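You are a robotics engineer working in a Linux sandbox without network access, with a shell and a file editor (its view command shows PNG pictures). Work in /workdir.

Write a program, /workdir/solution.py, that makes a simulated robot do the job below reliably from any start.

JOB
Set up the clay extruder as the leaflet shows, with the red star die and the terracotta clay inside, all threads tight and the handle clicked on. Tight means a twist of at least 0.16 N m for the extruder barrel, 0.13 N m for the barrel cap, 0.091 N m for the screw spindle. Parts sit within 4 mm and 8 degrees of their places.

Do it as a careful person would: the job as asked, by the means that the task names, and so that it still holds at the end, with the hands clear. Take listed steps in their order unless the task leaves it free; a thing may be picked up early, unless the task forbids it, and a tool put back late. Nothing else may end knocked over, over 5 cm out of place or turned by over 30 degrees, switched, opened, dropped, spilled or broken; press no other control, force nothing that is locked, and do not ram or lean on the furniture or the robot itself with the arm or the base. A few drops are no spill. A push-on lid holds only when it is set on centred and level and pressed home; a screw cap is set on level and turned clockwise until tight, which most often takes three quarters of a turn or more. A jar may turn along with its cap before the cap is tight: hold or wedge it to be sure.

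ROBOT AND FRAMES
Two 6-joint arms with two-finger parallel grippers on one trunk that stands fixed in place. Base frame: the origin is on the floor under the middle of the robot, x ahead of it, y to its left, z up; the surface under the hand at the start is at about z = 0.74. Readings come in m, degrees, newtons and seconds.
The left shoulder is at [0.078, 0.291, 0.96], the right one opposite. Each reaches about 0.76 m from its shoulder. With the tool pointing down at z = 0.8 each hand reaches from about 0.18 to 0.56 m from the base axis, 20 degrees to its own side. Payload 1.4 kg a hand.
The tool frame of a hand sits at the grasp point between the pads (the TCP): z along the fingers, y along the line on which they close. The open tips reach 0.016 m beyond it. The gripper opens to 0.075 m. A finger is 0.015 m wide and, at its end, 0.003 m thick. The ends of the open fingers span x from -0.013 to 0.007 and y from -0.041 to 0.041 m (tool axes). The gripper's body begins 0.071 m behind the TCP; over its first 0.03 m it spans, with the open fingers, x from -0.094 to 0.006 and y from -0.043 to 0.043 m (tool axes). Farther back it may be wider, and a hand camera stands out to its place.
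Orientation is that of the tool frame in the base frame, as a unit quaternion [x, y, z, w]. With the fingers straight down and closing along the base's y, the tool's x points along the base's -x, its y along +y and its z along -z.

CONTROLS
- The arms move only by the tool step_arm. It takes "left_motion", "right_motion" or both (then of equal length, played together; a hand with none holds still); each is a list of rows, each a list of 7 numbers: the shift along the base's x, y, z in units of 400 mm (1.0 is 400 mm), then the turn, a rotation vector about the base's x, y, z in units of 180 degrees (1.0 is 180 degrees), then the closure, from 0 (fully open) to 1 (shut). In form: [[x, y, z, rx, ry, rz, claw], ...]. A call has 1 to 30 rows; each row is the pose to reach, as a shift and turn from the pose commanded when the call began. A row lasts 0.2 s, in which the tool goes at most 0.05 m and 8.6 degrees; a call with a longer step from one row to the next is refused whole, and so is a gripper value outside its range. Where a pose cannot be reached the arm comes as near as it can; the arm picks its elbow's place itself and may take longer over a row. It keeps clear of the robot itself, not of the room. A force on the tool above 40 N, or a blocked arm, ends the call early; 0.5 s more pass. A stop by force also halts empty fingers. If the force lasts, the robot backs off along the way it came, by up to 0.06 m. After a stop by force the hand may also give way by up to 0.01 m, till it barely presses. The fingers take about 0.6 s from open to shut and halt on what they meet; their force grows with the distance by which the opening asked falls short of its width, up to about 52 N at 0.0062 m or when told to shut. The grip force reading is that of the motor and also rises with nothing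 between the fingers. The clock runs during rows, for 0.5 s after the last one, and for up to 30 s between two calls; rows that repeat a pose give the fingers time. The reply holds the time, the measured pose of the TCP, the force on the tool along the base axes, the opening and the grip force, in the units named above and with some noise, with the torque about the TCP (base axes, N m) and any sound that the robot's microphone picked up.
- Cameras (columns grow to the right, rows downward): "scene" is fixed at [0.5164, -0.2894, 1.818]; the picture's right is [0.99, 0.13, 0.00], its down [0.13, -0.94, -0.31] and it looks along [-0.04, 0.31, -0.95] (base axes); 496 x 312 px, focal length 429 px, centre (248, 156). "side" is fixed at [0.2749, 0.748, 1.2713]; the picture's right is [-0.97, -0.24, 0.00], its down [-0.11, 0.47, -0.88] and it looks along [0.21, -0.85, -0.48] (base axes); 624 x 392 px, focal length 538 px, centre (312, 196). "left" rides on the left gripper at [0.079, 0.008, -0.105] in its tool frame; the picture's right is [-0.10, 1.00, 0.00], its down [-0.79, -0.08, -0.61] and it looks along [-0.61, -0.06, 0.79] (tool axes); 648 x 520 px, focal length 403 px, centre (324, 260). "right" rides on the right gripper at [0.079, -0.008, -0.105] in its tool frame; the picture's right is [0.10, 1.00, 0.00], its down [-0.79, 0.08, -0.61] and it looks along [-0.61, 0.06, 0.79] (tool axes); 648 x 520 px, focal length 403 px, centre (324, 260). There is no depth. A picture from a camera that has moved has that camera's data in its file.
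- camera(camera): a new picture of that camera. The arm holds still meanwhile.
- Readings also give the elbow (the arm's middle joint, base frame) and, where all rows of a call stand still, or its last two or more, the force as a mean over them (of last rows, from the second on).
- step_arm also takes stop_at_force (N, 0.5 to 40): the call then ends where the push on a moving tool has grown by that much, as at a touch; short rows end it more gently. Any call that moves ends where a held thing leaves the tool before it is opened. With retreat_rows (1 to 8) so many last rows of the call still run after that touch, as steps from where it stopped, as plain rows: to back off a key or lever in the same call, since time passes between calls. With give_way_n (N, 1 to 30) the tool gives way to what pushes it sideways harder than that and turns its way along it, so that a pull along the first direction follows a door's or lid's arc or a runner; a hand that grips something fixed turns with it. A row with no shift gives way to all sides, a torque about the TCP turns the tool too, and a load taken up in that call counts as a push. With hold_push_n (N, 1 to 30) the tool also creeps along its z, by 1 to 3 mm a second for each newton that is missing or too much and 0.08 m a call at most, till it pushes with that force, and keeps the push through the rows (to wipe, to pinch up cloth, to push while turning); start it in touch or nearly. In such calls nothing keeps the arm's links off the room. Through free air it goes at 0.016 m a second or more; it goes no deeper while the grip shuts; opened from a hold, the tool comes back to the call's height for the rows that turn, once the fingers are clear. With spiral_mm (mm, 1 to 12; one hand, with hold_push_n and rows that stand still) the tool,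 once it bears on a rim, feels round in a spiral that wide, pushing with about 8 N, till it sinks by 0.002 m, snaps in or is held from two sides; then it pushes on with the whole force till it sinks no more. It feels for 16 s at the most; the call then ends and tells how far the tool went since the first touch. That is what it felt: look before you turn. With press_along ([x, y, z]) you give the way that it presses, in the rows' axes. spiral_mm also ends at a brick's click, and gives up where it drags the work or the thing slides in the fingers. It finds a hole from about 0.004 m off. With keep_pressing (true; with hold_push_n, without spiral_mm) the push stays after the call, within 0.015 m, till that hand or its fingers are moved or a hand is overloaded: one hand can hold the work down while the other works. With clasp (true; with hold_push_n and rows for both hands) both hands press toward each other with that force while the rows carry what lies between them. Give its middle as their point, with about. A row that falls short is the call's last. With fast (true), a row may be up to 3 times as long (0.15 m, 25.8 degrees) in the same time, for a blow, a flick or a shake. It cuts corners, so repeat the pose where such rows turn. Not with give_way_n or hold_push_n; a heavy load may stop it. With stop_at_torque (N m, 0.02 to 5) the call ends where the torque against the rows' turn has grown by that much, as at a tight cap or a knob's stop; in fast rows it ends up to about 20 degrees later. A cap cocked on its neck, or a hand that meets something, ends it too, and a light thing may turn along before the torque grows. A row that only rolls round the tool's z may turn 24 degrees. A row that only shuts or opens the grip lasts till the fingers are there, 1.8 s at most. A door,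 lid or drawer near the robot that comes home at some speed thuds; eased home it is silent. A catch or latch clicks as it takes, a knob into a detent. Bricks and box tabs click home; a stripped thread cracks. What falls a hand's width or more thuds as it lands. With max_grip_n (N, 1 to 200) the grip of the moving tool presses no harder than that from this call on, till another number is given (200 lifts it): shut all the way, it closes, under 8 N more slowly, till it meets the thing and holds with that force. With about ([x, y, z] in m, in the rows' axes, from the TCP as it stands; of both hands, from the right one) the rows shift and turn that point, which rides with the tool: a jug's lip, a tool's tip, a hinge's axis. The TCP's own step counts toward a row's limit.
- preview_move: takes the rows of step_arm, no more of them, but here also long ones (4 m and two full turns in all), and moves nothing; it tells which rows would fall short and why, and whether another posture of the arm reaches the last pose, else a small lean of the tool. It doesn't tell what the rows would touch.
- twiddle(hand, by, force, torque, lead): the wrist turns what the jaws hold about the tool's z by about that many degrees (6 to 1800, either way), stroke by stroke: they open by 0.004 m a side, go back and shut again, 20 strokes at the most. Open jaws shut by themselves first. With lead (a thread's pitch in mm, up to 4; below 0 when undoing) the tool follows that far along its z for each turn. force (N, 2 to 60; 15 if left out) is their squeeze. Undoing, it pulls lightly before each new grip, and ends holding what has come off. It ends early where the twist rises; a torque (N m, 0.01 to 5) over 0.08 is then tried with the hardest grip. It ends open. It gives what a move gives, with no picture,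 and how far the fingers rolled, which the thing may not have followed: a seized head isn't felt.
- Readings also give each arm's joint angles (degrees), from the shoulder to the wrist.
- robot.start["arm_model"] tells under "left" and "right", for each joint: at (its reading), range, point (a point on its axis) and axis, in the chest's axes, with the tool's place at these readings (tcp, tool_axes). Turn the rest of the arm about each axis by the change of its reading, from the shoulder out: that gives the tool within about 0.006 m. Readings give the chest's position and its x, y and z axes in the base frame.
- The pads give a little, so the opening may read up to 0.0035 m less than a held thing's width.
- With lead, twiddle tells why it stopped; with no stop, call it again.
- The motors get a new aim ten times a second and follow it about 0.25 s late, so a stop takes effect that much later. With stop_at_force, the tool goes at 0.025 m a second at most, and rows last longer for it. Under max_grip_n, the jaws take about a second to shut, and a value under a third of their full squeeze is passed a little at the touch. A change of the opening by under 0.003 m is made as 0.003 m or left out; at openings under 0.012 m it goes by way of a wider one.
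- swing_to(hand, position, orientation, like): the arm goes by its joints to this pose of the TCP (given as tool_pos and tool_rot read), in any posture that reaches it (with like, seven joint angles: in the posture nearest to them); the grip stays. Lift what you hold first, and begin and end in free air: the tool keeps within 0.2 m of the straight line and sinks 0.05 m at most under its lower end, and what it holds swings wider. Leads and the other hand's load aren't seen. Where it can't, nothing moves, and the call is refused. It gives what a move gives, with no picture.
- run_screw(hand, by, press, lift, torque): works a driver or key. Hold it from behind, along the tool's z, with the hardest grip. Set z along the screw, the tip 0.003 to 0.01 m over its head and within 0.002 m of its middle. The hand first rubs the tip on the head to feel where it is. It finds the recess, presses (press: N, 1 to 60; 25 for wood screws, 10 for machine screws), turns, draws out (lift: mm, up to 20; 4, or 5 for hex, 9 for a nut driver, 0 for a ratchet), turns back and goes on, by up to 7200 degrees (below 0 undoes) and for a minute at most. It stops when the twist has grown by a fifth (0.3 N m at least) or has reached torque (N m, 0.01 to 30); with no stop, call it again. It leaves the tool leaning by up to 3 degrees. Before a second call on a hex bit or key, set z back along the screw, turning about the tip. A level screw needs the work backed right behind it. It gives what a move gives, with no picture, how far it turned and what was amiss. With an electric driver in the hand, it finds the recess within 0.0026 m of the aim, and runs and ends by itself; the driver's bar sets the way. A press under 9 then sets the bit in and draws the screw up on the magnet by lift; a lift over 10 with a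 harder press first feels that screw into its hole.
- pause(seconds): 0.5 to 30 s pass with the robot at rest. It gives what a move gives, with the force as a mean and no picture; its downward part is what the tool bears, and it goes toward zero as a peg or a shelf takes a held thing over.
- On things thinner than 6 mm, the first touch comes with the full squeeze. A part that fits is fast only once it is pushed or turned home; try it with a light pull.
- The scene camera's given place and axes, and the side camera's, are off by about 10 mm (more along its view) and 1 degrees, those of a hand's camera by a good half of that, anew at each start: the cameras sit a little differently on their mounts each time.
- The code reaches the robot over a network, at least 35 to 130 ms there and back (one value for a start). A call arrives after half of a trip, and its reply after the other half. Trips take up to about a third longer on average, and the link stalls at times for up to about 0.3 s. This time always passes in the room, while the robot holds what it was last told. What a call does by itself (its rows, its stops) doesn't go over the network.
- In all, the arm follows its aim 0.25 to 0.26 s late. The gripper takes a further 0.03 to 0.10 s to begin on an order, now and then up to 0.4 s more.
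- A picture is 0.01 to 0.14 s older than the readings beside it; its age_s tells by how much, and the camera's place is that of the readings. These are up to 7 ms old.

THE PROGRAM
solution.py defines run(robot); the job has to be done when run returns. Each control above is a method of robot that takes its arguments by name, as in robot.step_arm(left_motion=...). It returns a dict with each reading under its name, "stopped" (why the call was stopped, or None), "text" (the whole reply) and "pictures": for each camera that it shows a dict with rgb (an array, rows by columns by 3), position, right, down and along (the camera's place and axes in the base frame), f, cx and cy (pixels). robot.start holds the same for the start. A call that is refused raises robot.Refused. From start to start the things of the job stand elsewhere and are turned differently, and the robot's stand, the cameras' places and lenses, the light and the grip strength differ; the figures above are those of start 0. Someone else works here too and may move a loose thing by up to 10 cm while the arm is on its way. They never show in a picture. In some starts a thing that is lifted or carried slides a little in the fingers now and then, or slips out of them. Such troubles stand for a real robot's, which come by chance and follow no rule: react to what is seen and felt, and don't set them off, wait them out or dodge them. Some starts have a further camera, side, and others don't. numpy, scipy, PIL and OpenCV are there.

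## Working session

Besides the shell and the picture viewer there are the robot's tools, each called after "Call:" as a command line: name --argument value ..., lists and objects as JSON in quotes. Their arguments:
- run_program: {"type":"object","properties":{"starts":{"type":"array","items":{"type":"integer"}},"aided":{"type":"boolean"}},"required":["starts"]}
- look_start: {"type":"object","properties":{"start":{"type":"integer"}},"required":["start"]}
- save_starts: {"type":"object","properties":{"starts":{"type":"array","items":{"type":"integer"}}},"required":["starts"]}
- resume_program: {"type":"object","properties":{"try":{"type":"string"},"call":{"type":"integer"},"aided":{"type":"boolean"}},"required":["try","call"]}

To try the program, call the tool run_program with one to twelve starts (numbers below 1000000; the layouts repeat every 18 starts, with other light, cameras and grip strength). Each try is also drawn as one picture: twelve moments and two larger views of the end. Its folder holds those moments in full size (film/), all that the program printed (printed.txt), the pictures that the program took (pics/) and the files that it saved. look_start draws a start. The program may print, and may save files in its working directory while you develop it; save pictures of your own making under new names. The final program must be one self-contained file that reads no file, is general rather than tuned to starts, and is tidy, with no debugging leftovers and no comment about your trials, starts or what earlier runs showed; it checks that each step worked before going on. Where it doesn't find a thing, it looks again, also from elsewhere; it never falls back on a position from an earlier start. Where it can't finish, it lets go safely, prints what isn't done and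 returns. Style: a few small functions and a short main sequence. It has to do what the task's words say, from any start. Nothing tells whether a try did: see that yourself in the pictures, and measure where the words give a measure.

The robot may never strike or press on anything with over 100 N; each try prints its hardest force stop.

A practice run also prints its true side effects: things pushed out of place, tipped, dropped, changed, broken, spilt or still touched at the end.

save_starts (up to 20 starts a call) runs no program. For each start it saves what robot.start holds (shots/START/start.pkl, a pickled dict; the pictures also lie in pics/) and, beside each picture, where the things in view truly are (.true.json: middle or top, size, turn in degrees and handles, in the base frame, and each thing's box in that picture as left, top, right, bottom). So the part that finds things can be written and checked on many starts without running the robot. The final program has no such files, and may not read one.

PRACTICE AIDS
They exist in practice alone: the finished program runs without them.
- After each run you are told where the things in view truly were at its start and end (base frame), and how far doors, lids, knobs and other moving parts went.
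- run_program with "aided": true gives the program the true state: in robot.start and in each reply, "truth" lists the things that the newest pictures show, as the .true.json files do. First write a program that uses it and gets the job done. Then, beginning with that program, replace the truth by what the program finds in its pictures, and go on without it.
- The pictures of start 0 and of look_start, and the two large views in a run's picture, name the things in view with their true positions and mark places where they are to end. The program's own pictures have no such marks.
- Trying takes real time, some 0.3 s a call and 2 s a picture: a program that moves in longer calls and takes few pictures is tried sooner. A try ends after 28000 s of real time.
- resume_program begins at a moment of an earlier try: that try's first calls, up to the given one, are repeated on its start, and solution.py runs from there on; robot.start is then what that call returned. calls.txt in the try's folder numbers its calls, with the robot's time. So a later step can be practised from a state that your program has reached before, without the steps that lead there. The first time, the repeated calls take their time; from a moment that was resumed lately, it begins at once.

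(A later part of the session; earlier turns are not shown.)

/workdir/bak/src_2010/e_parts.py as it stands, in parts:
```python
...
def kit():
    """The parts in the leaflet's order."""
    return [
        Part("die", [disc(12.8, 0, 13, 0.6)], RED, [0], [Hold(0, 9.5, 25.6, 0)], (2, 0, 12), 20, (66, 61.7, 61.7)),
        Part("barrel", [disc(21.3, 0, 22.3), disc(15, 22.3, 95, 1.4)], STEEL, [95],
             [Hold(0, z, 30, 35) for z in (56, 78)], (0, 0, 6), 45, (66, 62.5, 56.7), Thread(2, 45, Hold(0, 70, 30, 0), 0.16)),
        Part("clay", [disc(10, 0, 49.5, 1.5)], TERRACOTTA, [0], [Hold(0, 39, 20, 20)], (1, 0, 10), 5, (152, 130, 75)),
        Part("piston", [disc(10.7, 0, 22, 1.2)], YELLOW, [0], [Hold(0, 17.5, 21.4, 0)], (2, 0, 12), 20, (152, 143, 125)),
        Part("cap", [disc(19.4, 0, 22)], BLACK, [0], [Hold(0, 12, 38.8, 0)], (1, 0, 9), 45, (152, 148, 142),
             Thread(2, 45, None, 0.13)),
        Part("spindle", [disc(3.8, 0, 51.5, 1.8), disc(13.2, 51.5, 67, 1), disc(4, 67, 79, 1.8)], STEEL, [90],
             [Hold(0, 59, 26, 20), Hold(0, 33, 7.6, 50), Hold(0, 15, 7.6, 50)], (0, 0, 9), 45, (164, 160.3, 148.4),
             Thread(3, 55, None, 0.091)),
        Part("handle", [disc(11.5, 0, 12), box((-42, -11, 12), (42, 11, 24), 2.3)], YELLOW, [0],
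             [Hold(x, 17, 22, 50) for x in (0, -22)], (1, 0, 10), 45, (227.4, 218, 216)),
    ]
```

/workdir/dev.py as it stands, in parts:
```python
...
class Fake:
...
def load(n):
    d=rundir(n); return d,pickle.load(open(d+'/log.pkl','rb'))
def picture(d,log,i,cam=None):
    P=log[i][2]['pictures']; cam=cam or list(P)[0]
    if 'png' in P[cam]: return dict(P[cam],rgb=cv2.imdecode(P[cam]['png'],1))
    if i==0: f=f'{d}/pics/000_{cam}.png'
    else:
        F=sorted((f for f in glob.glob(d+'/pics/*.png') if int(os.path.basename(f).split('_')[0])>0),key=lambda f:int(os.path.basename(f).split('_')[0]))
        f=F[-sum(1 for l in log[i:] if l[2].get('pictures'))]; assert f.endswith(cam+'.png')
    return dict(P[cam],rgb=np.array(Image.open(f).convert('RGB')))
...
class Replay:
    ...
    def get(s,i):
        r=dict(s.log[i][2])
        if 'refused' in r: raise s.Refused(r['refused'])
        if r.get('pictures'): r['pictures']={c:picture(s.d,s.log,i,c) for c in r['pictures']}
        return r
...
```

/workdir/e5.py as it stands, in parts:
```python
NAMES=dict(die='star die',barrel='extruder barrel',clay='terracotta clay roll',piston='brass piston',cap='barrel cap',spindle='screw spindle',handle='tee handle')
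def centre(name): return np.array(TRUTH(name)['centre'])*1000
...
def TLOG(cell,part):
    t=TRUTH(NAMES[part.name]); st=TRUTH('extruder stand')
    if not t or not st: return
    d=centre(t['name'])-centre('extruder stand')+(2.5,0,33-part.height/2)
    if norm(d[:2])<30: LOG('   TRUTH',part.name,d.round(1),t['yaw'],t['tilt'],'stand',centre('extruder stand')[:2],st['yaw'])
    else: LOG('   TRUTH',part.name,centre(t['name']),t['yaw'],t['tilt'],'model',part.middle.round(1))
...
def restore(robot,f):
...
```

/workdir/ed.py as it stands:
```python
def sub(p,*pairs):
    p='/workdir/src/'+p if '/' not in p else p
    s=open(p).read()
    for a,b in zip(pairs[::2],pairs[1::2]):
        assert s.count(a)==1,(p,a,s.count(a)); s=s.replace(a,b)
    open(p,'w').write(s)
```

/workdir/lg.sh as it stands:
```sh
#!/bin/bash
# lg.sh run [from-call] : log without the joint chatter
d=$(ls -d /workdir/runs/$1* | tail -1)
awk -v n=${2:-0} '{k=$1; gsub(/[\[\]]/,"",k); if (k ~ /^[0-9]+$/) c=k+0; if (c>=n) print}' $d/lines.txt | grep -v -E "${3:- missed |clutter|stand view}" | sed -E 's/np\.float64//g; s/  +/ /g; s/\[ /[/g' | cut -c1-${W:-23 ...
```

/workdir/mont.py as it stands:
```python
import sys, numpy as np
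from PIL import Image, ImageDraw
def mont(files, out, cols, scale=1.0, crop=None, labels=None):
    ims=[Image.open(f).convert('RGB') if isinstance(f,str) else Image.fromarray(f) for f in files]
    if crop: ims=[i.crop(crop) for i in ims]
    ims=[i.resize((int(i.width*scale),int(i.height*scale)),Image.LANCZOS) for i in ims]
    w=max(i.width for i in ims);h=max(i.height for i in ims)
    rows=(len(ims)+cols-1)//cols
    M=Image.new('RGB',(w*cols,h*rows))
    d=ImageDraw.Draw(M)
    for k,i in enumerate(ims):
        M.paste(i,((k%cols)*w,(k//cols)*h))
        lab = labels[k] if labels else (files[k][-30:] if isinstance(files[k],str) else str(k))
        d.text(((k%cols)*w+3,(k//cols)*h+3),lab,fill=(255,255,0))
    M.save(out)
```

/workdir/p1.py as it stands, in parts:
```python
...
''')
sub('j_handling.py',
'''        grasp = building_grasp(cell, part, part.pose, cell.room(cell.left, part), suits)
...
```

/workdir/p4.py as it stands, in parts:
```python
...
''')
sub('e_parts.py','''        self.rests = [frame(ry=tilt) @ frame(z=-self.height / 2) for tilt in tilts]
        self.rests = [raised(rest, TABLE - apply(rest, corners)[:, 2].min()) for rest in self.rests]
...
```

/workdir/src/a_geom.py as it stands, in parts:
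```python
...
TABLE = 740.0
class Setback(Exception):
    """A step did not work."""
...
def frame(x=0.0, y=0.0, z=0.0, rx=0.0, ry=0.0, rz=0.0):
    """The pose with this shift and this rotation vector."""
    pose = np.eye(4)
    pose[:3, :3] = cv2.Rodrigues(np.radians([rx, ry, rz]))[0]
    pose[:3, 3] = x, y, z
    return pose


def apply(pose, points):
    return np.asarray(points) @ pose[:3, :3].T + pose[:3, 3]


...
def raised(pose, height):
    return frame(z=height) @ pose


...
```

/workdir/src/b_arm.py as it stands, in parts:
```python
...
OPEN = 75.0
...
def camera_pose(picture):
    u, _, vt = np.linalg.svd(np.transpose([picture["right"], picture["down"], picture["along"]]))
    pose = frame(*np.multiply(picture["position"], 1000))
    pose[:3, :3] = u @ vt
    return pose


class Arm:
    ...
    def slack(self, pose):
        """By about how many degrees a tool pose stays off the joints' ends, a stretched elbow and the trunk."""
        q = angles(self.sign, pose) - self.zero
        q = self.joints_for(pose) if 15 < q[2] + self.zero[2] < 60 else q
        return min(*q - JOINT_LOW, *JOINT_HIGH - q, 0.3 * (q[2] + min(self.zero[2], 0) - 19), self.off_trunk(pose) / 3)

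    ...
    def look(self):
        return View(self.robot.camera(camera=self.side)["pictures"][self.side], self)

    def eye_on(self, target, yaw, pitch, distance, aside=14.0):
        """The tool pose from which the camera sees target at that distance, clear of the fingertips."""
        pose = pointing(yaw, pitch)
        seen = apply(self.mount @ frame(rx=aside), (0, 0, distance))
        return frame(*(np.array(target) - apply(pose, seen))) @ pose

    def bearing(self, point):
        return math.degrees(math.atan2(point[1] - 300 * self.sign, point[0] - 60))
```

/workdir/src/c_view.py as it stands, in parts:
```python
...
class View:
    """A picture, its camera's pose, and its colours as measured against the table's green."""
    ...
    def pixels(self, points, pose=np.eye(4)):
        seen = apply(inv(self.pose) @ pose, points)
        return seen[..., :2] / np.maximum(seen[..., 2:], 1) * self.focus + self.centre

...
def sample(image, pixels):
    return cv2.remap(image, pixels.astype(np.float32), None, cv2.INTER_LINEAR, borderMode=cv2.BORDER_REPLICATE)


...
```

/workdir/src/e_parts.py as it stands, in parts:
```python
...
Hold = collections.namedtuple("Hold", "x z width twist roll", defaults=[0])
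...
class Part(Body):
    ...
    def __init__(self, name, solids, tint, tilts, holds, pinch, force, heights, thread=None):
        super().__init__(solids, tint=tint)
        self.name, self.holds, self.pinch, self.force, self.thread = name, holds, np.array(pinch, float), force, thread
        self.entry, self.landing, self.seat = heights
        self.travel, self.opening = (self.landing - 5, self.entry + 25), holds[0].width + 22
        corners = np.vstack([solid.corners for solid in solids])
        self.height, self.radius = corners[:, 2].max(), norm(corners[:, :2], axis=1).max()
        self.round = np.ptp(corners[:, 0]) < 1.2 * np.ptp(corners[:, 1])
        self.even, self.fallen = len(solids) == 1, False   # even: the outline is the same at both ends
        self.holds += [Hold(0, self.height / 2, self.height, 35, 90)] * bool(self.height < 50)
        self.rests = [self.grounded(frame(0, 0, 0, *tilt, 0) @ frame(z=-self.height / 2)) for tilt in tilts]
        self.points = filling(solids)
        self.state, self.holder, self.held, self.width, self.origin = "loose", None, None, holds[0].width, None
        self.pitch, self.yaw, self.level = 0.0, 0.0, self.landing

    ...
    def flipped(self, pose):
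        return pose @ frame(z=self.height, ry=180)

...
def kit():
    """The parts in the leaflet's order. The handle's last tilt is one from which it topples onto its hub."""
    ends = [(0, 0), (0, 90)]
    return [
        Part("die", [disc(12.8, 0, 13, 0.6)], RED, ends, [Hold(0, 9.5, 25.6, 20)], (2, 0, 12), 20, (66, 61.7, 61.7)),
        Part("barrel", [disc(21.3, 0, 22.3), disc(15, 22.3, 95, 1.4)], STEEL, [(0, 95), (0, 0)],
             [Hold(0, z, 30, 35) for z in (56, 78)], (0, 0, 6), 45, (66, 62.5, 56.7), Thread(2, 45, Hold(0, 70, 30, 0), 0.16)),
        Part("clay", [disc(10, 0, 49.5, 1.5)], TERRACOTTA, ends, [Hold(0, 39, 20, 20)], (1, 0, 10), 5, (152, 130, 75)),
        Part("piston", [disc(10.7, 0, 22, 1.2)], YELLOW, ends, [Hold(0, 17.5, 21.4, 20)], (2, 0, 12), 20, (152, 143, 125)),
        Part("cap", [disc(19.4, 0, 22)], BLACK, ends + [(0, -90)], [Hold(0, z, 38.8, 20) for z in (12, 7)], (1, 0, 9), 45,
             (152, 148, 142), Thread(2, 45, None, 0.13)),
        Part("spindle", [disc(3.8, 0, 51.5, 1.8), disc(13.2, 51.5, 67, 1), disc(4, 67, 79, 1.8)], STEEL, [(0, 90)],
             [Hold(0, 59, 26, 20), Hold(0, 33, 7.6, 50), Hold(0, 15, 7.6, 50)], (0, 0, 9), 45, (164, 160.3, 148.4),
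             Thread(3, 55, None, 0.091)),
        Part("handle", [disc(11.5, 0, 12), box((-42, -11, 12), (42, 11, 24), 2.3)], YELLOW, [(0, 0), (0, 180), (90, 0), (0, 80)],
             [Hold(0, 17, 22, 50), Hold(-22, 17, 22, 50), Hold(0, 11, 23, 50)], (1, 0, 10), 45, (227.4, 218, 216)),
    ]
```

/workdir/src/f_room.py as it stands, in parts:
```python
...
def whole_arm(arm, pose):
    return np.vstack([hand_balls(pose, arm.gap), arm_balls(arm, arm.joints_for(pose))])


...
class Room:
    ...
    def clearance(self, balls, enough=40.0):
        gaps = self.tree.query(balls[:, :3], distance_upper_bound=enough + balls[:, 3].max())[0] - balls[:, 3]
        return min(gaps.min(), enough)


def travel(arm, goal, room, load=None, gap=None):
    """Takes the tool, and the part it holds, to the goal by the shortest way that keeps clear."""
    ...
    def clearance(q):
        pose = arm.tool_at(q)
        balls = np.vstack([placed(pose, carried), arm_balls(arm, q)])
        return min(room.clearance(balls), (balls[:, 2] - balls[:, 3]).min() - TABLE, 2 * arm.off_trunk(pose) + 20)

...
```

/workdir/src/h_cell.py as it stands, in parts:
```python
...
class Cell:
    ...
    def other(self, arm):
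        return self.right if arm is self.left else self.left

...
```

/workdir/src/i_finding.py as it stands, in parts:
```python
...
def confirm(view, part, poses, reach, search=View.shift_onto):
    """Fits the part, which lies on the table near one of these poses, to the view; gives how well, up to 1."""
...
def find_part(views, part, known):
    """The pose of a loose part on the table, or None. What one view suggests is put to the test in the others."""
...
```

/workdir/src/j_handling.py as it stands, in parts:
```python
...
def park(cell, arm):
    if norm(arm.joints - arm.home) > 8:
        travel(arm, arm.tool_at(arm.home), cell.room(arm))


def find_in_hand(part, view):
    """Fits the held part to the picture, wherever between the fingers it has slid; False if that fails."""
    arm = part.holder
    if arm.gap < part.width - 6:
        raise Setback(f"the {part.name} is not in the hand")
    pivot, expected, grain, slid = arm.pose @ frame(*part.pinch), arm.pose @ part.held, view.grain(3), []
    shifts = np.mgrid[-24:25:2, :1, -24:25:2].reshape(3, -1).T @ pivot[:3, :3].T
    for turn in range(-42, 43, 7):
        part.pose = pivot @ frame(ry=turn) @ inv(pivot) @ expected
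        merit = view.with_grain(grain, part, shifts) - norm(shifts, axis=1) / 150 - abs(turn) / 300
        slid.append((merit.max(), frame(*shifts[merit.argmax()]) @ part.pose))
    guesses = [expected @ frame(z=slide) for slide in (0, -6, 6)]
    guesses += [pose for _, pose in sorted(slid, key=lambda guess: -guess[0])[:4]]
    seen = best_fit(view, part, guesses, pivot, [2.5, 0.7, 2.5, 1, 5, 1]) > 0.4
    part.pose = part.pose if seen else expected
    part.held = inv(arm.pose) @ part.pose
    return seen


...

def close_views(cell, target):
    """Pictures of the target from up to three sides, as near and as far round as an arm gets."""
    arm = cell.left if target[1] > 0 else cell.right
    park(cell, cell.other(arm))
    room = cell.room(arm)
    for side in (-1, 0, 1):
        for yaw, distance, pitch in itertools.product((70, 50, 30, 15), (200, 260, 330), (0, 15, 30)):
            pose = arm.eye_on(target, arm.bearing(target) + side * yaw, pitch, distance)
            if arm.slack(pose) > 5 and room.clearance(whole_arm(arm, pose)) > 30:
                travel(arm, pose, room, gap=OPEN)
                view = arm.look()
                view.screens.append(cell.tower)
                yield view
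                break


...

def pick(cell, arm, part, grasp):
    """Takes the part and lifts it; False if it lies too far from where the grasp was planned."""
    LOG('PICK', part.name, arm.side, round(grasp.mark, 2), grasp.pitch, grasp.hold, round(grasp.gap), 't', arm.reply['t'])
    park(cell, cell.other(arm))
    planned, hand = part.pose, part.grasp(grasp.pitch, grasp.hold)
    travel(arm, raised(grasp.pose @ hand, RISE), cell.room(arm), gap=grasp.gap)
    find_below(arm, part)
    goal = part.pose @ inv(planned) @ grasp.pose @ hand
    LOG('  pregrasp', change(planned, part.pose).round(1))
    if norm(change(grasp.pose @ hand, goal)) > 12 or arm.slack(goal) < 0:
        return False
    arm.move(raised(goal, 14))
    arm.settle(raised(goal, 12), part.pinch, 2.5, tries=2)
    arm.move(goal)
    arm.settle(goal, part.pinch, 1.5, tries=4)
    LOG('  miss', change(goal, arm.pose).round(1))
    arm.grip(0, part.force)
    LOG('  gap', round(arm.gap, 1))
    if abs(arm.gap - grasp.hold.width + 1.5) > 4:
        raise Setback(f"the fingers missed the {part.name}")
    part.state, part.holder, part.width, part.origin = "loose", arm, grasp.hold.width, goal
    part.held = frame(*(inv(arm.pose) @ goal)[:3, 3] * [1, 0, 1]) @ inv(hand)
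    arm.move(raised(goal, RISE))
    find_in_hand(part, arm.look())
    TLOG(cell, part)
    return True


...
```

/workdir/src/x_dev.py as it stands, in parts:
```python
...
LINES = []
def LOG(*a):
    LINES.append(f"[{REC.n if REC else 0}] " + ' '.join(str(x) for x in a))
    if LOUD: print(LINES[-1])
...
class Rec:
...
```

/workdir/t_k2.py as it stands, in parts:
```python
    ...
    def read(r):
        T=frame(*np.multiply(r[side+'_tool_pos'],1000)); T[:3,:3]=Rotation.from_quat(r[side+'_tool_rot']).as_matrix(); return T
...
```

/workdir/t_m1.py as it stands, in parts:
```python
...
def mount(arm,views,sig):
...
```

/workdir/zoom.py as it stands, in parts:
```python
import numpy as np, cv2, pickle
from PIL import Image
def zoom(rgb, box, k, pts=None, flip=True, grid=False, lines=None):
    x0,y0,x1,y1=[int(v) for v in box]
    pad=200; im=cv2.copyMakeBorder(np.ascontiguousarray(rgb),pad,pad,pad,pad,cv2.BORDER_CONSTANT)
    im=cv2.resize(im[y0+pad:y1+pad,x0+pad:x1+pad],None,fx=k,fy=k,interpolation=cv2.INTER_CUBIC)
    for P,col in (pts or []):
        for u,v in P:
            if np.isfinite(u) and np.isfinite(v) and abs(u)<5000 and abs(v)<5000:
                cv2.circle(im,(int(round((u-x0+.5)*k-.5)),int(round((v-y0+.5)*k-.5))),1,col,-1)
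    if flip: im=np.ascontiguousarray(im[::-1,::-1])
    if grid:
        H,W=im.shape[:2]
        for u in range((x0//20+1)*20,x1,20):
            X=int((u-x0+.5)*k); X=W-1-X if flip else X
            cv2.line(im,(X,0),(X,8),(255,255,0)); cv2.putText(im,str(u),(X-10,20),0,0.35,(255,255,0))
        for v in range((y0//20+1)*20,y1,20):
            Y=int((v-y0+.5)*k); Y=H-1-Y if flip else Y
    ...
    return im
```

```bash
cd /workdir && cat dev.py && cat > t_cap.py <<'E'
exec(open('dev.py').read())
ims=[]
for a in sys.argv[1:]:
    if not a.isdigit(): d,log=load(a); continue
    i=int(a); p=picture(d,log,i); T=None
    for j in range(i,0,-1):
        T=T or next((t for t in log[j][2].get('truth') or [] if t['name']=='barrel cap'),None)
    P=camera_pose(p); c=apply(inv(P),np.array(T['centre'])*1000); u=(c[:2]/c[2]*p['f']+(p['cx'],p['cy'])); r=int(40*p['f']/c[2])
    im=np.pad(p['rgb'],((300,300),(300,300),(0,0)))[int(u[1])+300-r:int(u[1])+300+r,int(u[0])+300-r:int(u[0])+300+r]
    im=cv2.resize((np.clip(im/160.,0,1)**.7*255).astype(np.uint8)[::-1,::-1],(300,300),interpolation=cv2.INTER_CUBIC); cv2.putText(im,a,(5,20),0,.6,(255,255,0),1); ims.append(im)
mont(ims,'o.png',5)
E
grep -n -E "camera" runs/031_start144*/calls.txt | awk '{print $1,$2,$3,$4,$5}' | sed -n 1,3p; python3 - <<'E'
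exec(open('/workdir/dev.py').read())
for r,(a,b) in (('031_start144',(528,610)),('031_start145',(565,630))):
    d,log=load(r); print([(i,log[i][1]['camera'][0]) for i in range(a,b) if log[i][0]=='camera'])
E
```

```text
"""dev loader: execs the source modules into this namespace"""
import glob,pickle,sys,os
for _f in sorted(glob.glob('/workdir/src/[a-w]_*.py')): exec(compile(open(_f).read(),_f,'exec'))
from zoom import zoom
from mont import mont
np.set_printoptions(precision=2,suppress=True,linewidth=200)
class Fake:
    def __init__(s,start): s.start=start
def start(n): return pickle.load(open(f'/workdir/shots/{n}/start.pkl','rb'))
def overlay(v,bodies,k=3,pad=25,reach=1):
    pts=[];allp=[]
    for b in bodies:
        e=v.edges(b,reach); u=v.pixels(e[0],b.pose); ok=(abs(v.misses(b,e))<1)&(e[3]>.2)
        pts+=[(u[ok],(255,255,0)),(u[~ok],(255,0,0))]; allp.append(u)
    u=np.vstack(allp)
    if not len(u): u=np.array([[200,200],[300,300.]])
    return zoom(v.rgb,(*(u.min(0)-pad),*(u.max(0)+pad)),k,pts,flip=v.arm is not None)
exec(compile(open('/workdir/src/x_dev.py').read(),'x_dev','exec')); LOUD=True
from PIL import Image
def rundir(n): return sorted(glob.glob(f'/workdir/runs/{n}*'))[-1] if not os.path.isdir(str(n)) else n
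def load(n):
    d=rundir(n); return d,pickle.load(open(d+'/log.pkl','rb'))
def picture(d,log,i,cam=None):
    P=log[i][2]['pictures']; cam=cam or list(P)[0]
    if 'png' in P[cam]: return dict(P[cam],rgb=cv2.imdecode(P[cam]['png'],1))
    if i==0: f=f'{d}/pics/000_{cam}.png'
    else:
        F=sorted((f for f in glob.glob(d+'/pics/*.png') if int(os.path.basename(f).split('_')[0])>0),key=lambda f:int(os.path.basename(f).split('_')[0]))
        f=F[-sum(1 for l in log[i:] if l[2].get('pictures'))]; assert f.endswith(cam+'.png')
    return dict(P[cam],rgb=np.array(Image.open(f).convert('RGB')))
class Done(BaseException): pass
class Replay:
    replay=True
    class Refused(Exception): pass
    def __init__(s,n,until=10**9):
        s.d,s.log=load(n); s.i=0; s.until=until; s.start=s.get(0)
    def get(s,i):
        r=dict(s.log[i][2])
        if 'refused' in r: raise s.Refused(r['refused'])
        if r.get('pictures'): r['pictures']={c:picture(s.d,s.log,i,c) for c in r['pictures']}
        return r
    def __getattr__(s,name):
        def call(**k):
            s.i+=1
            if s.i>=len(s.log) or s.i>s.until: raise Done('end')
            if s.log[s.i][0]!=name: raise Done(f'diverged at {s.i}: {name} vs {s.log[s.i][0]}')
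            return s.get(s.i)
        return call
4:4 7.4 s camera 
6:6 9.5 s camera 
8:8 11.7 s camera 
[(529, 'r'), (532, 'l'), (534, 'l'), (536, 'l'), (539, 'r'), (545, 'r'), (547, 'r'), (554, 'r'), (556, 'r'), (558, 'r'), (561, 'l'), (568, 'l'), (571, 'l'), (572, 'r'), (574, 'l'), (575, 'r'), (579, 'l'), (580, 'r'), (582, 'l'), (583, 'r'), (588, 'l'), (589, 'r'), (591, 'l'), (592, 'r'), (596, 'l'), (597, 'r'), (599, 'l'), (600, 'r'), (607, 'l'), (608, 'r')]
[(566, 'r'), (568, 'r'), (571, 'l'), (573, 'l'), (575, 'l'), (577, 'l'), (583, 'l'), (585, 'l'), (592, 'l'), (594, 'l'), (596, 'l'), (598, 'l'), (604, 'l'), (607, 'l'), (608, 'r'), (610, 'l'), (611, 'r'), (618, 'l'), (619, 'r'), (621, 'l'), (622, 'r'), (627, 'l'), (628, 'r')]
```

```bash
cd /workdir && python3 t_cap.py 031_start144 532 534 536 539 545 554 561 568 572 575 031_start145 571 577 592 596 598 604 608 611 619 622
```

```text
(no output)
```

View /workdir/o.png

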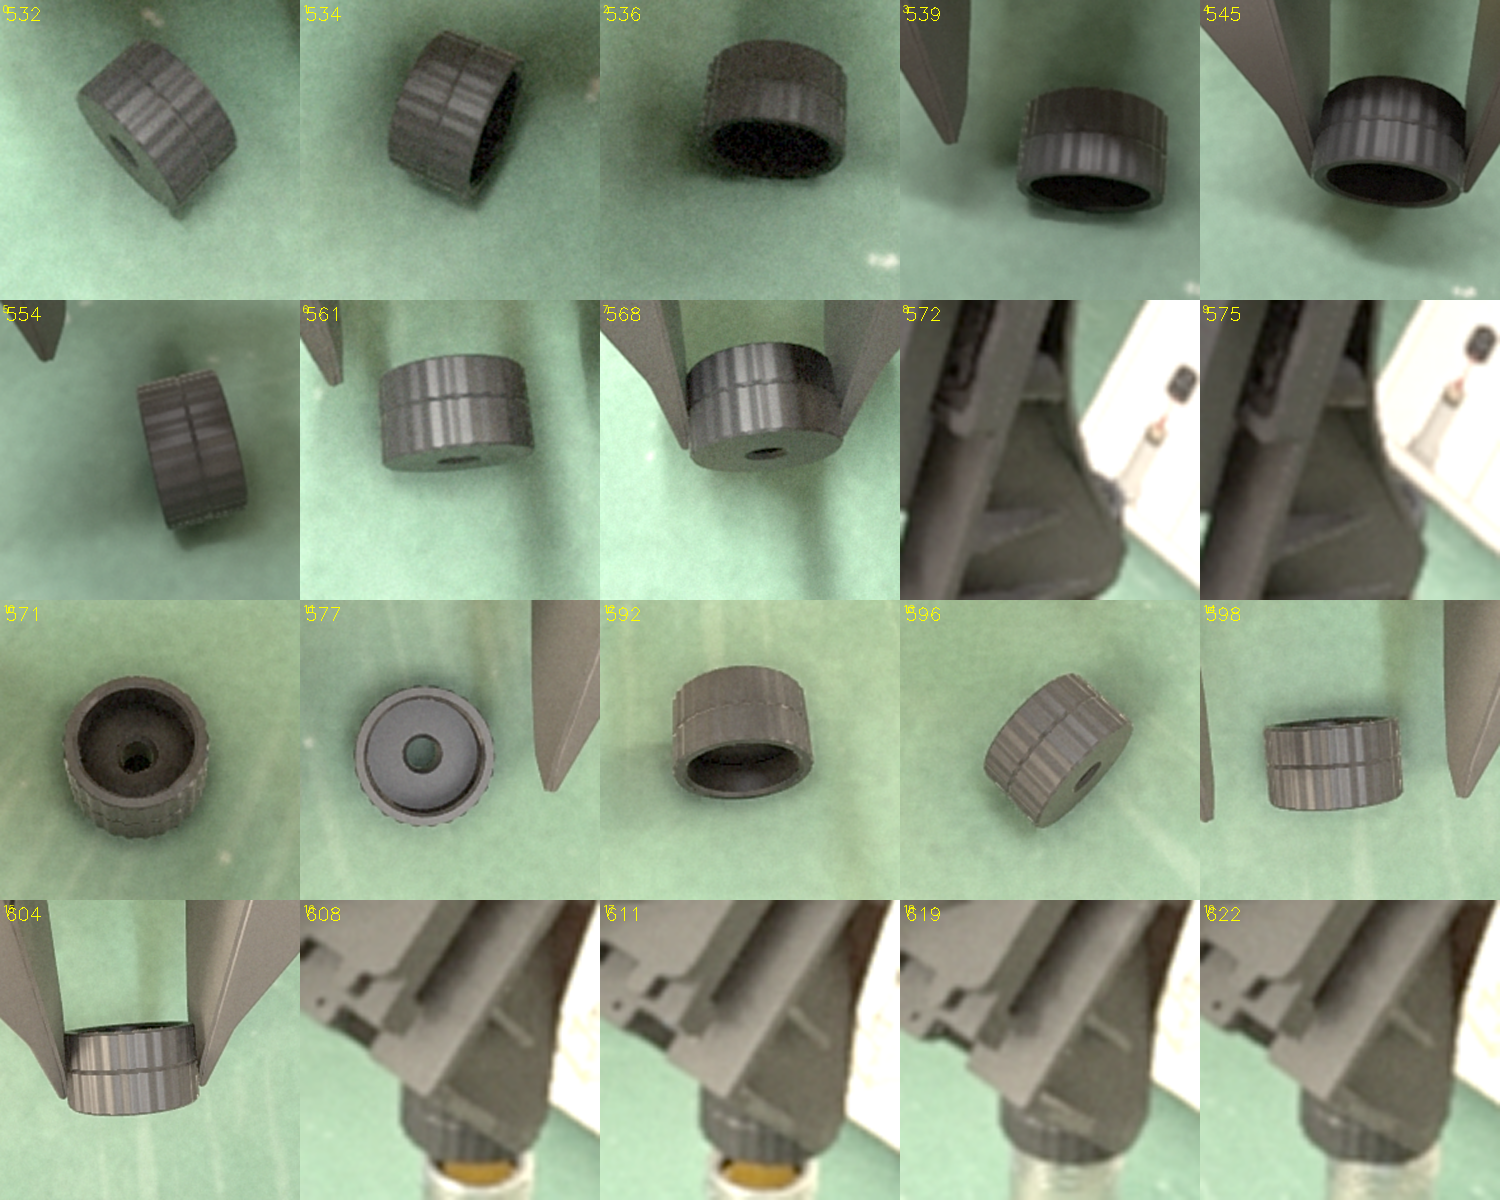

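```bash
cd /workdir && W=220 ./lg.sh 031_start144 822 'confirm|settle |clutter' | sed -n 1,45p; echo ......; W=220 ./lg.sh 031_start144 920 'confirm|settle |clutter' | sed -n 1,40p
```

```text
[822] left missed [0.03 0.06 0. -0.43 0.15 -0.05] run [0. 0. 0. 1. 0. -0.3]
[822] settled [-0. -0.3 156.7 0.2 -0.5 4.9]
[823] left missed [-0.06 0.42 -0.07 1.26 -0.02 -0.01] run [0. 1.3 0. 0. 0. 0. ]
[823] sunk [1. -1.9 152.8 -0.1 -0.3 4.9] [-2.4, 2.2, 3.6]
[824] left missed [-0.02 0.08 0.05 1.03 -0.02 0.2 ] run [-0.1 0.3 0.8 -1. -0.1 0.3]
[824] landed [2. -1.8 152.2 -0.9 0.6 4.9] [-1.3, -0.9, 6.2]
[826] fit tower [2.91, 2.91, 2.62, 3.03, 2.71] [-0.7 -0.6 0.7]
[826] both [0.92 0.33 0.95 0.85] part [2.7 -1.2 151.6 -1. 0.4] tower [514.2 38.8 736.2]
[826] TRUTH cap [0.5 -1. 152. ] -13.0 179 stand [513. 50.] -90.0
[826] SETBACK the cap does not go in
[827] left missed [0.03 0.49 -0.26 1.19 0.04 0.04] run [0. -4.1 -2. 6.1 0. 0. ]
[827] travel left 3 -0.0 [32, 2]
[829] left missed [3.35 2.74 -2.34 0.77 0.49 -1.16] run [9. 9. -9. -3.6 9. -9. ]
[829] left STOPPED ['left hand out of reach, approached as far as the arm can: row 2 (row 2: the arm would meet the other arm; short by 0.034 m and 6.0 degrees)']
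[830] fit cap [0.87] [0.4 0.5 0.5 1.4 0.1 -0.1]
[832] left missed [0.37 -0.39 0.16 1.35 -0.38 1.17] run [3.1 4.5 1.9 -6.5 -0.3 -1.4]
[833] left missed [0.08 0.01 0.41 1.15 -0.32 1.26] run [0.4 0.8 0.6 -0.2 -0.4 1.2]
[834] left missed [-0.03 -0.02 -0.03 0.05 0.02 -0.11] run [0. 0. 0. 0. 0. 0.]
[834] laid [5.9 -4.9 -1.4 -1.1 -0.9 -1.1] [1.9, -1.8, 5.6]
[835] left missed [0.35 -0.07 0.23 0.01 -0.21 0.59] run [0. 0. 0. 0. 0. 0.]
[836] left missed [0.01 -3.11 -0.55 4. -0.04 -0.05] run [0. -4.2 -2.6 6.8 -0. 0. ]
[836] left STOPPED ['left hand out of reach, approached as far as the arm can: row 3 (row 3: the arm would meet the other arm; short by 0.023 m and 0.0 degrees)']
[836] SETBACK the left arm fell short
[836] travel right 1 -3.0 [34, 37]
[837] right missed [0.1 -0.3 0.38 -0.44 0. 0.12] run [-9. -7.6 9. 1.6 9. 9. ]
[838] left missed [0.02 0. 0.17 -0.16 -0. 0.02] run [0. 0. 0. 0. 0. 0.]
[840] left missed [-0.04 -0.06 -0.03 0.17 -0.14 0.12] run [0.4 -2.7 -6.5 9. 0. 0.5]
[840] travel left 1 -5.0 [37, 37]
[841] left missed [0.08 -0.15 0.66 -0.84 -0.11 0.1 ] run [-9. -9. 9. 1.8 -9. 9. ]
[842] left missed [-0.15 -0.08 0.19 -0.31 -0.18 0.09] run [5. 5.7 8.6 1.7 4.5 4.5]
[844] left missed [0.07 0.28 0.65 -0.06 0.03 -0.04] run [0.7 -6.4 -5.7 -1.9 -2.6 0.6]
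[846] left missed [-0.15 0.36 0.33 -0.43 0.06 -0.01] run [0.9 -4.7 -4. -4.3 -2. 0.9]
[848] left missed [0.17 0.1 0.08 -0.1 0.12 0.06] run [0.7 -3.8 -2.3 -7.6 -1.5 1.4]
[850] left missed [-0.15 0.67 -1.52 1.03 0.15 0.31] run [9. 9. -9. 9. -3.4 9. ]
[852] left missed [0.05 0.79 -0.42 0.6 -0.04 -0.06] run [-1.7 -6.1 -4.5 -2.1 5.7 -0.3]
[854] left missed [0.03 0.05 0.04 0.15 0.16 -0.22] run [-1.4 -5.2 -2.2 -4.8 4.9 -1.8]
[856] left missed [-0.09 -0.28 -0.1 -0.37 -0.09 -0.35] run [-1.5 -5.5 0.3 -8. 4.2 -3.1]
[858] left missed [0.27 -0.41 0.13 -0.41 -0.11 0.29] run [-9. -7.2 9. 8.9 -9. -9. ]
[859] right missed [0.23 -0.2 0.88 0.21 0.45 0.27] run [9. 9. -0.1 5.5 -3.2 9. ]
[861] right missed [-0.35 0.07 -0.58 0.5 -0.11 0.06] run [-1. -6.7 -4.1 -2. 3.7 -0.4]
[863] right missed [-0.13 0.4 -0.68 0.29 -0.02 0.23] run [-1.5 -5.2 -4.4 -4.2 2.7 -1.3]
[865] right missed [-0.25 -0.14 0.07 -0.33 -0.19 -0.4 ] run [-1.3 -4.1 -2.5 -7.2 2.1 -1.7]
[867] right missed [0.5 -0.09 -0.25 0.49 -0.07 0.4 ] run [-9. 2.6 9. 8.1 -5.2 -9. ]
[867] stand [(np.float32(0.67), array([517., 41.]), 0), (np.float32(0.64), array([513., 37.]), 0), (np.float32(0.31), array([753., 252.]), 0), (np.float32(0.12), array([383., -176.]), -42)]
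[867] find handle [(0.78, 372, 120, 1.0), (0.78, 373, 121, 1.0), (0.77, 375, 121, 1.0)]
......
[920] left missed [0.04 0.33 -0.04 0.82 0.08 0.04] run [0. 1.5 0. 0. 0. 0. ]
[920] sunk [1.1 -0.3 150.8 -0. 0.8 4.7] [-4.5, 3.3, 3.7]
[921] left missed [-0.1 -0.33 0.05 1.68 0.18 0.36] run [0.3 0.5 -0. -0.2 0.7 -0.4]
[921] landed [2.2 -3.5 150.4 -0.9 0.6 4.6] [-2.2, 2.6, 5.1]
[923] fit tower [3.25, 2.99, 3.32, 2.61, 3.3] [-0.7 -1. -3. ]
[923] both [0.96 0.67 0.84 0.9 ] part [2.9 -2.3 153.2 -0.6 0.8] tower [513.3 37. 734.4]
[923] TRUTH cap [2.5 -2. 152. ] -10.0 180 stand [513. 50.] -90.0
[923] SETBACK the cap does not go in
[924] left missed [0.06 0.5 0.15 0.42 0.01 0.21] run [0. -4.2 -1.9 6.1 0. 0. ]
[924] travel left 3 -0.2 [31, 0]
[926] left missed [4.26 3.19 -2.75 1.58 0.77 -1.25] run [9. 9. -9. -1.6 9. -9. ]
[926] left STOPPED ['left hand out of reach, approached as far as the arm can: row 2 (row 2: the arm would meet the other arm; short by 0.038 m and 6.0 degrees)']
[926] SETBACK the left arm fell short
[926] travel right 1 1.8 [33, 37]
[927] right missed [-0.55 -0.34 0.26 -0.39 -0.03 -0.65] run [-9. -7.9 9. 0.4 9. 9. ]
[928] left missed [0.02 -0.1 0.78 -0.11 -0.2 0.14] run [0. 0. 0. 0. 0. 0.]
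[930] left missed [0.26 -0.46 0.59 -0.34 0.13 -0.07] run [0.4 -0.6 -9. 9. -0.1 0.4]
[930] travel left 1 -5.0 [37, 37]
[931] left missed [0.23 0.58 0.04 0.65 -0.18 0.25] run [-9. -9. 9. -7.8 -9. 9. ]
```

```bash
cd /workdir && W=220 ./lg.sh 031_start143 800 ' missed |settle |clutter' | awk '{k=$1; gsub(/[\[\]]/,"",k); if (k+0<=890) print}' | grep -v -E "confirm (die|barrel|clay|piston|cap|handle)" | sed -n 1,90p
```

```text
[807] stand [(np.float32(0.83), array([507., 102.]), 0), (np.float32(0.75), array([501., 101.]), 0), (np.float32(0.36), array([822., 248.]), -6), (np.float32(0.18), array([797., -80.]), -12)]
[807] find handle [(0.81, 433, -140, 1.0), (0.81, 435, -141, 1.0), (0.81, 432, -139, 1.0)]
[807] confirm spindle 0.62 0.56 [643. 97. 753.]
[807] confirm spindle 0.62 0.62 [642. 96. 752.]
[807] confirm spindle 0.61 0.69 [647. 88. 753.]
[807] confirm spindle 0.16 0.07 [501. -147. 753.]
[807] confirm spindle 0.15 0.17 [499. -144. 753.]
[807] confirm spindle 0.14 0.22 [496. -137. 753.]
[807] confirm spindle 0.17 0.14 [493. -273. 753.]
[807] confirm spindle 0.0 0.07 [573. -254. 753.]
[807] confirm spindle 0.16 0.25 [502. -243. 753.]
[807] confirm spindle 0.17 0.31 [491. -271. 753.]
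[807] confirm spindle 0.16 0.14 [494. -273. 753.]
[807] confirm spindle 0.17 0.18 [504. -241. 753.]
[807] confirm spindle 0.12 0.2 [437. -25. 753.]
[807] confirm spindle 0.14 0.16 [465. -41. 753.]
[807] confirm spindle 0.14 0.17 [429. -39. 754.]
[807] confirm spindle 0.61 0.6 [644. 97. 752.]
[807] confirm spindle 0.6 0.65 [642. 96. 752.]
[807] confirm spindle 0.61 0.69 [647. 88. 752.]
[807] confirm spindle 0.62 0.54 [645. 97. 751.]
[807] confirm spindle 0.59 0.63 [644. 95. 751.]
[807] confirm spindle 0.65 0.6 [649. 90. 752.]
[807] confirm spindle 0.61 0.58 [644. 97. 752.]
[807] confirm spindle 0.59 0.68 [642. 96. 752.]
[807] confirm spindle 0.63 0.63 [647. 88. 752.]
[807] confirm spindle 0.17 0.19 [493. -272. 753.]
[807] confirm spindle 0.17 0.28 [491. -267. 753.]
[807] confirm spindle 0.16 0.26 [497. -272. 753.]
[807] confirm spindle 0.16 0.12 [495. -249. 753.]
[807] confirm spindle 0.15 0.22 [494. -251. 753.]
[807] confirm spindle 0.15 0.29 [501. -255. 753.]
[807] find spindle [(0.57, 647, 88, -0.0), (0.56, 643, 97, 0.0), (0.55, 642, 96, -0.0), (0.19, 491, -271, 0.0), (0.17, 502, -243, -0.0)]
[807] CHECKPOINT survey807 807 t 1474.5
[807] PICK spindle left 0.6 -55 Hold(x=0, z=59, width=26, twist=20, roll=0) 52 t 1462.8
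[807] travel left 1 3.8 [37, 28]
[809] confirm spindle 0.66 0.21 [657. 91. 752.]
[809] confirm spindle 0.66 0.84 [651. 95. 753.]
[809] TRUTH spindle [657. 87. 753.] -118.0 90 model [651. 94.9 753. ]
[809] pregrasp [3.7 5.3 0.4 -0. -0. -2.5]
[815] miss [-0.6 0.4 -0.8 0.3 0.1 -0.4]
[816] gap 28.8
[818] travel left 1 -0.8 [27, 37]
[845] stand [(np.float32(0.82), array([504., 102.]), 0), (np.float32(0.77), array([504., 105.]), 0), (np.float32(0.26), array([816., 258.]), -6), (np.float32(0.14), array([792., -86.]), -6)]
[845] find handle [(0.81, 437, -141, 1.0), (0.81, 435, -140, 1.0), (0.8, 436, -141, 1.0)]
[845] confirm spindle 0.63 0.47 [651. 93. 752.]
[845] confirm spindle 0.63 0.56 [654. 93. 753.]
[845] confirm spindle 0.66 0.59 [651. 94. 752.]
[845] confirm spindle 0.17 0.12 [501. -136. 753.]
[845] confirm spindle 0.13 0.12 [501. -130. 755.]
[845] confirm spindle 0.14 0.12 [499. -130. 755.]
[845] confirm spindle 0.18 0.21 [495. -239. 753.]
[845] confirm spindle 0.18 0.21 [492. -236. 753.]
[845] confirm spindle 0.15 0.24 [483. -260. 753.]
[845] confirm spindle 0.16 0.1 [499. -252. 753.]
[845] confirm spindle 0.22 0.36 [490. -264. 753.]
[845] confirm spindle 0.14 0.17 [483. -263. 752.]
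[845] confirm spindle 0.17 0.38 [455. 23. 753.]
[845] confirm spindle 0.14 0.36 [463. -2. 753.]
[845] confirm spindle 0.13 0.32 [444. -49. 753.]
[845] confirm spindle 0.63 0.56 [652. 94. 752.]
[845] confirm spindle 0.67 0.61 [650. 92. 752.]
[845] confirm spindle 0.66 0.65 [646. 91. 752.]
[845] confirm spindle 0.63 0.58 [651. 94. 753.]
[845] confirm spindle 0.67 0.56 [649. 92. 753.]
[845] confirm spindle 0.67 0.59 [646. 91. 752.]
[845] confirm spindle 0.62 0.56 [652. 93. 751.]
[845] confirm spindle 0.67 0.61 [650. 92. 752.]
[845] confirm spindle 0.66 0.63 [646. 92. 752.]
[845] confirm spindle 0.13 0.16 [492. -268. 753.]
[845] confirm spindle 0.19 0.29 [494. -267. 753.]
[845] confirm spindle 0.2 0.29 [491. -262. 753.]
[845] confirm spindle 0.15 0.26 [456. 27. 753.]
[845] confirm spindle 0.15 0.24 [460. 26. 753.]
[845] confirm spindle 0.19 0.28 [454. 25. 753.]
[845] find spindle [(0.57, 651, 94, -0.0), (0.57, 651, 93, -0.0), (0.56, 654, 93, -0.0), (0.19, 455, 23, -0.0), (0.19, 490, -264, 0.0)]
[845] CHECKPOINT survey845 845 t 1543.2
[845] travel left 1 3.6 [37, 29]
[847] confirm spindle 0.47 0.32 [655. 97. 754.]
[847] confirm spindle 0.22 0.2 [668. 90. 753.]
[847] confirm spindle 0.08 0.04 [533. -169. 754.]
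[847] confirm spindle 0.36 0.32 [751. 182. 754.]
[847] confirm spindle 0.58 0.41 [653. 97. 753.]
[847] confirm spindle 0.22 0.2 [664. 92. 752.]
[847] find spindle [(0.38, 655, 97, 0.0), (0.16, 668, 90, -0.0), (0.0, 751, 182, -0.0), (0.0, 533, -169, -0.0)]
[847] SETBACK the spindle is not to be made out
[847] travel left 1 6.4 [26, 37]
[874] stand [(np.float32(0.78), array([505., 106.]), 0), (np.float32(0.76), array([505., 104.]), 0), (np.float32(0.28), array([820., 254.]), -6), (np.float32(0.19), array([795., -79.]), -12)]
[874] find handle [(0.81, 434, -140, 1.0), (0.79, 436, -141, 1.0), (0.79, 439, -140, 1.0)]
[874] confirm spindle 0.62 0.71 [649. 90. 752.]
```

```bash
cd /workdir && cp -r src bak/src_2115 && python3 - <<'E'
from ed import sub
s=open('src/j_handling.py').read()
a=s.index('def close_views'); b=s.index('def pick(')
s=s[:a]+'''def close_view(cell, target, *sides):
    """A near picture of the target, taken as nearly as can be from one of these directions."""
    arm = cell.left if target[1] > 0 else cell.right
    park(cell, cell.other(arm))
    room, options = cell.room(arm), []
    for yaw, pitch, distance in itertools.product(range(-75, 76, 15), range(-15, 46, 15), (200, 260, 330)):
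        pose = arm.eye_on(target, arm.bearing(target) + yaw, pitch, distance)
        way = (apply(pose, arm.mount[:3, 3]) - target) / distance
        sight = np.array([[*target + step * way, 0] for step in range(70, distance, 15)])
        options.append((max(np.dot(sides, way)) - distance / 1000 + room.clearance(sight, 25) / 50, pose))
    for _, pose in sorted(options, key=lambda option: -option[0]):
        balls = whole_arm(arm, pose)
        if arm.slack(pose) > 5 and room.clearance(balls) > 30 and min(balls[:, 2] - balls[:, 3]) > TABLE + 40:
            travel(arm, pose, room, gap=OPEN)
            view = arm.look()
            view.screens.append(cell.tower)
            return view
    raise Setback("no camera gets near the fallen part")


def right_way_up(cell, cap):
    """The cap's pose with its ends told apart: the lower end has a wide bore, darker than the rim round it."""
    pose = cap.pose
    view = close_view(cell, cap.middle, pose[:3, 2], -pose[:3, 2])
    confirm(view, cap, [pose], 12)
    top = apply(inv(cap.pose), view.pose[:3, 3])[2] > 0
    ring = np.array([frame(rz=yaw)[:3, 0] for yaw in range(0, 360, 10)])
    bore, rim = sample(view.colours[2], view.pixels(np.array([13.6 * ring, 17.3 * ring]), cap.pose @ frame(z=cap.height * top)))
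    LOG('  bore', round(float(np.mean(rim - bore)), 2), round(float(np.mean(abs(rim - bore))), 2), top, (cap.pose[:3, 2] @ view.pose[:3, 2]).round(2))
    return cap.flipped(pose) if top == (np.mean(rim - bore) > 0.1) else pose


def examine(cell, part):
    """Looks closely at a part that may have fallen, to tell how it lies."""
    before = part.pose
    views = [close_view(cell, part.middle, frame(rz=yaw)[:3, :3] @ (-0.6, 0, 0.8)) for yaw in (-70, 0, 70)]
    others = [other for other in cell.parts if other.pose is not None and other is not part]
    found = find_part(views, part, [cell.tower, *others])
    part.pose = before if found is None else found
    if part.name == "cap":
        part.pose = right_way_up(cell, part)
    LOG('EXAMINED', found is not None, part.pose[:3, 2].round(2))
    TLOG(None, part)


'''+s[b:]
open('src/j_handling.py','w').write(s)
sub('j_handling.py','''    arm = part.holder
    travel(arm, raised(pose @ inv''','''    arm = part.holder
    park(cell, cell.other(arm))
    travel(arm, raised(pose @ inv''')
sub('e_parts.py','[Hold(0, 9.5, 25.6, 20)]','[Hold(0, 9.5, 25.6, 0)]','[Hold(0, 17.5, 21.4, 20)]','[Hold(0, 17.5, 21.4, 0)]','Hold(0, z, 38.8, 20)','Hold(0, z, 38.8, 0)','Hold(0, 59, 26, 20)','Hold(0, 59, 26, 0)',
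 'STEEL, [(0, 90)],','STEEL, [(0, 90), (0, 80)],',
 'self.height, 35, 90)]','self.height, 20 * (self.radius > 0.8 * self.height), 90)]')
E
cat > t_cap2.py <<'E'
exec(open('dev.py').read()); LOUD=False
for a in sys.argv[1:]:
    if not a.isdigit(): d,log=load(a); continue
    i=int(a); p=picture(d,log,i)
    ck=max((f for f in glob.glob(d+'/ck_*.pkl') if pickle.load(open(f,'rb'))['n']<=i),key=lambda f:pickle.load(open(f,'rb'))['n'])
    REC=Rec(Fake(dict(log[0][2],pictures={}))); cell=restore(None,ck); cap=cell.parts[4]; cap.fallen=True
    arm=getattr(cell,log[i][1]['camera']); arm.gap=75; view=View(p,arm); cap.pose=find_part([view],cap,[cell.tower])
    if cap.pose is None: print(i,'none'); continue
    LINES.clear(); close_view=lambda *a: view; right_way_up(cell,cap); print(i,LINES)
E
OMP_NUM_THREADS=1 python3 t_cap2.py 031_start144 532 534 536 554 556 558 650 652 654 733 735 737 031_start145 571 573 575 577 592 594 596 | sed -E 's/np\.float64//g'; OMP_NUM_THREADS=1 python3 t_plan.py 0 1 2 3 4 5 6 7 8 > /tmp/p1.txt & OMP_NUM_THREADS=1 python3 t_plan.py 9 10 11 12 13 14 15 16 17 > /tmp/p2.txt; wait; cat /tmp/p1.txt /tmp/p2.txt
```

```text
0 die 1.0@25 | bar 0.0@0 >0.9l@-75/h0/g47 [320 280] | cla 1.0@30 | pis 1.0@45 | cap 0.0@0 >1.0r@30/h0/g56 [360 -80] | spi 0.0@0 >0.8r@90/h0/g43 [360 -80] | han 1.0@30 9 s
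1 die 1.0@45 | bar 0.1@75 >0.9l@-90/h0/g47 [360 200] | cla 1.0@45 | pis 1.0@35 | cap 1.0@40 | spi 0.0@0 >0.6r@135/h1/g25 [360 -80] | han 0.7@40 8 s
2 die 1.0@25 | bar 0.0@0 >0.7l@130/h0/g56 [320 200] | cla 1.0@25 | pis 0.7@50 | cap 0.0@0 >0.6r@45/h0/g56 [360   0] | spi 0.6@90 >0.7l@90/h0/g43 [320 120] | han 1.0@25 7 s
3 die 1.0@25 | bar 0.0@0 >0.9l@-90/h0/g47 [320 120] | cla 1.0@35 | pis 0.0@0 >1.0r@50/h0/g38 [360  40] | cap 1.0@45 | spi 0.5@90 >0.9l@-90/h0/g43 [360 200] | han 0.9@25 7 s
4 die 1.0@25 | bar 0.3@75 >0.9l@120/h0/g47 [320 120] | cla 1.0@35 | pis 1.0@25 | cap 1.0@35 | spi 0.0@0 >0.1r@-45/h2/g40 [360   0] | han 0.7@45 7 s
5 die 1.0@25 | bar 0.0@75 >0.6l@-75/h1/g47 [320 320] | cla 1.0@25 | pis 1.0@25 | cap 1.0@25 | spi 0.9@60 | han 0.9@50 4 s
6 die 1.0@25 | bar 0.0@0 >0.5l@120/h0/g47 [320  40] | cla 1.0@50 | pis 0.3@50 >0.5r@50/h0/g38 [360  40] | cap 1.0@25 | spi 0.7@90 | han 1.0@30 6 s
7 die 1.0@25 | bar 1.0@55 | cla 0.7@55 | pis 1.0@25 | cap 1.0@35 | spi 0.0@0 >0.9l@-45/h0/g43 [360 120] | han 0.0@0 >1.0r@45/h0/g39 [360   0] 6 s
8 die 1.0@30 | bar 0.5@75 >0.8r@-50/h0/g47 [320 160] | cla 1.0@25 | pis 1.0@25 | cap 1.0@25 | spi 0.0@0 >0.8l@120/h0/g43 [360 120] | han 1.0@35 7 s
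9 die 1.0@25 | bar 0.0@0 >0.9l@130/h0/g47 [360 200] | cla 1.0@30 | pis 1.0@45 | cap 1.0@30 | spi 0.0@0 >0.3l@135/h2/g40 [360 120] | han 1.0@35 7 s
10 die 1.0@25 | bar 0.0@0 >0.9l@130/h0/g47 [360 280] | cla 1.0@45 | pis 1.0@25 | cap 0.3@45 >0.5r@45/h0/g56 [400   0] | spi 0.9@50 | han 1.0@25 5 s
11 die 1.0@25 | bar 0.0@0 >0.7l@120/h0/g47 [320 320] | cla 1.0@25 | pis 1.0@25 | cap 1.0@25 | spi 0.0@0 >0.9l@-75/h0/g43 [360 120] | han 0.9@45 7 s
12 die 1.0@25 | bar 0.0@0 >0.7l@90/h0/g47 [320 360] | cla 1.0@25 | pis 1.0@25 | cap 1.0@25 | spi 0.0@0 >0.3l@135/h2/g40 [360 120] | han 0.5@50 >0.5l@45/h1/g48 [360   0] 8 s
13 die 1.0@25 | bar 0.9@60 | cla 1.0@40 | pis 1.0@25 | cap 0.0@50 >1.0r@35/h0/g56 [360   0] | spi 0.0@0 >0.8r@105/h0/g43 [360   0] | han 0.3@50 >0.3l@50/h1/g48 [360  80] 8 s
14 die 1.0@25 | bar 0.1@75 >0.6l@-90/h0/g47 [360 240] | cla 1.0@25 | pis 0.1@50 >1.0r@50/h0/g38 [360 -40] | cap 1.0@25 | spi 0.0@0 >0.9r@90/h0/g43 [360 -40] | han 1.0@25 8 s
15 die 1.0@25 | bar 0.9@75 | cla 1.0@30 | pis 1.0@30 | cap 1.0@25 | spi 0.0@0 >0.9l@-90/h0/g43 [360 200] | han 0.0@0 >0.6r@50/h0/g48 [360   0] 6 s
16 die 1.0@25 | bar 0.3@75 >0.9l@90/h0/g47 [360 200] | cla 1.0@25 | pis 0.0@0 >1.0r@30/h0/g38 [400 -80] | cap 0.0@0 >0.9r@45/h0/g56 [400 -80] | spi 0.4@90 >0.9l@-90/h0/g43 [360  40] | han 0.9@30 9 s
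17 die 1.0@25 | bar 0.0@0 >0.9l@130/h0/g47 [360 400] | cla 1.0@25 | pis 1.0@25 | cap 1.0@25 | spi 0.0@0 >0.6l@-55/h0/g43 [360  80] | han 1.0@35 6 sTraceback (most recent call last):
  File "/workdir/t_cap2.py", line 6, in <module>
    REC=Rec(Fake(dict(log[0][2],pictures={}))); cell=restore(None,ck); cap=cell.parts[4]; cap.fallen=True
  File "x_dev", line 11, in __init__
AttributeError: 'Fake' object has no attribute 'Refused'
```

```bash
cd /workdir && sed -i 's/class Fake:/class Fake:\n    Refused=KeyError/' dev.py && OMP_NUM_THREADS=1 python3 t_cap2.py 031_start144 532 534 536 554 556 558 650 652 654 733 735 737 031_start145 571 573 575 577 592 594 596 | sed -E 's/np\.float64//g'
```

```text
Traceback (most recent call last):
  File "/workdir/t_cap2.py", line 6, in <module>
    REC=Rec(Fake(dict(log[0][2],pictures={}))); cell=restore(None,ck); cap=cell.parts[4]; cap.fallen=True
                                                     ^^^^^^^
NameError: name 'restore' is not defined
```

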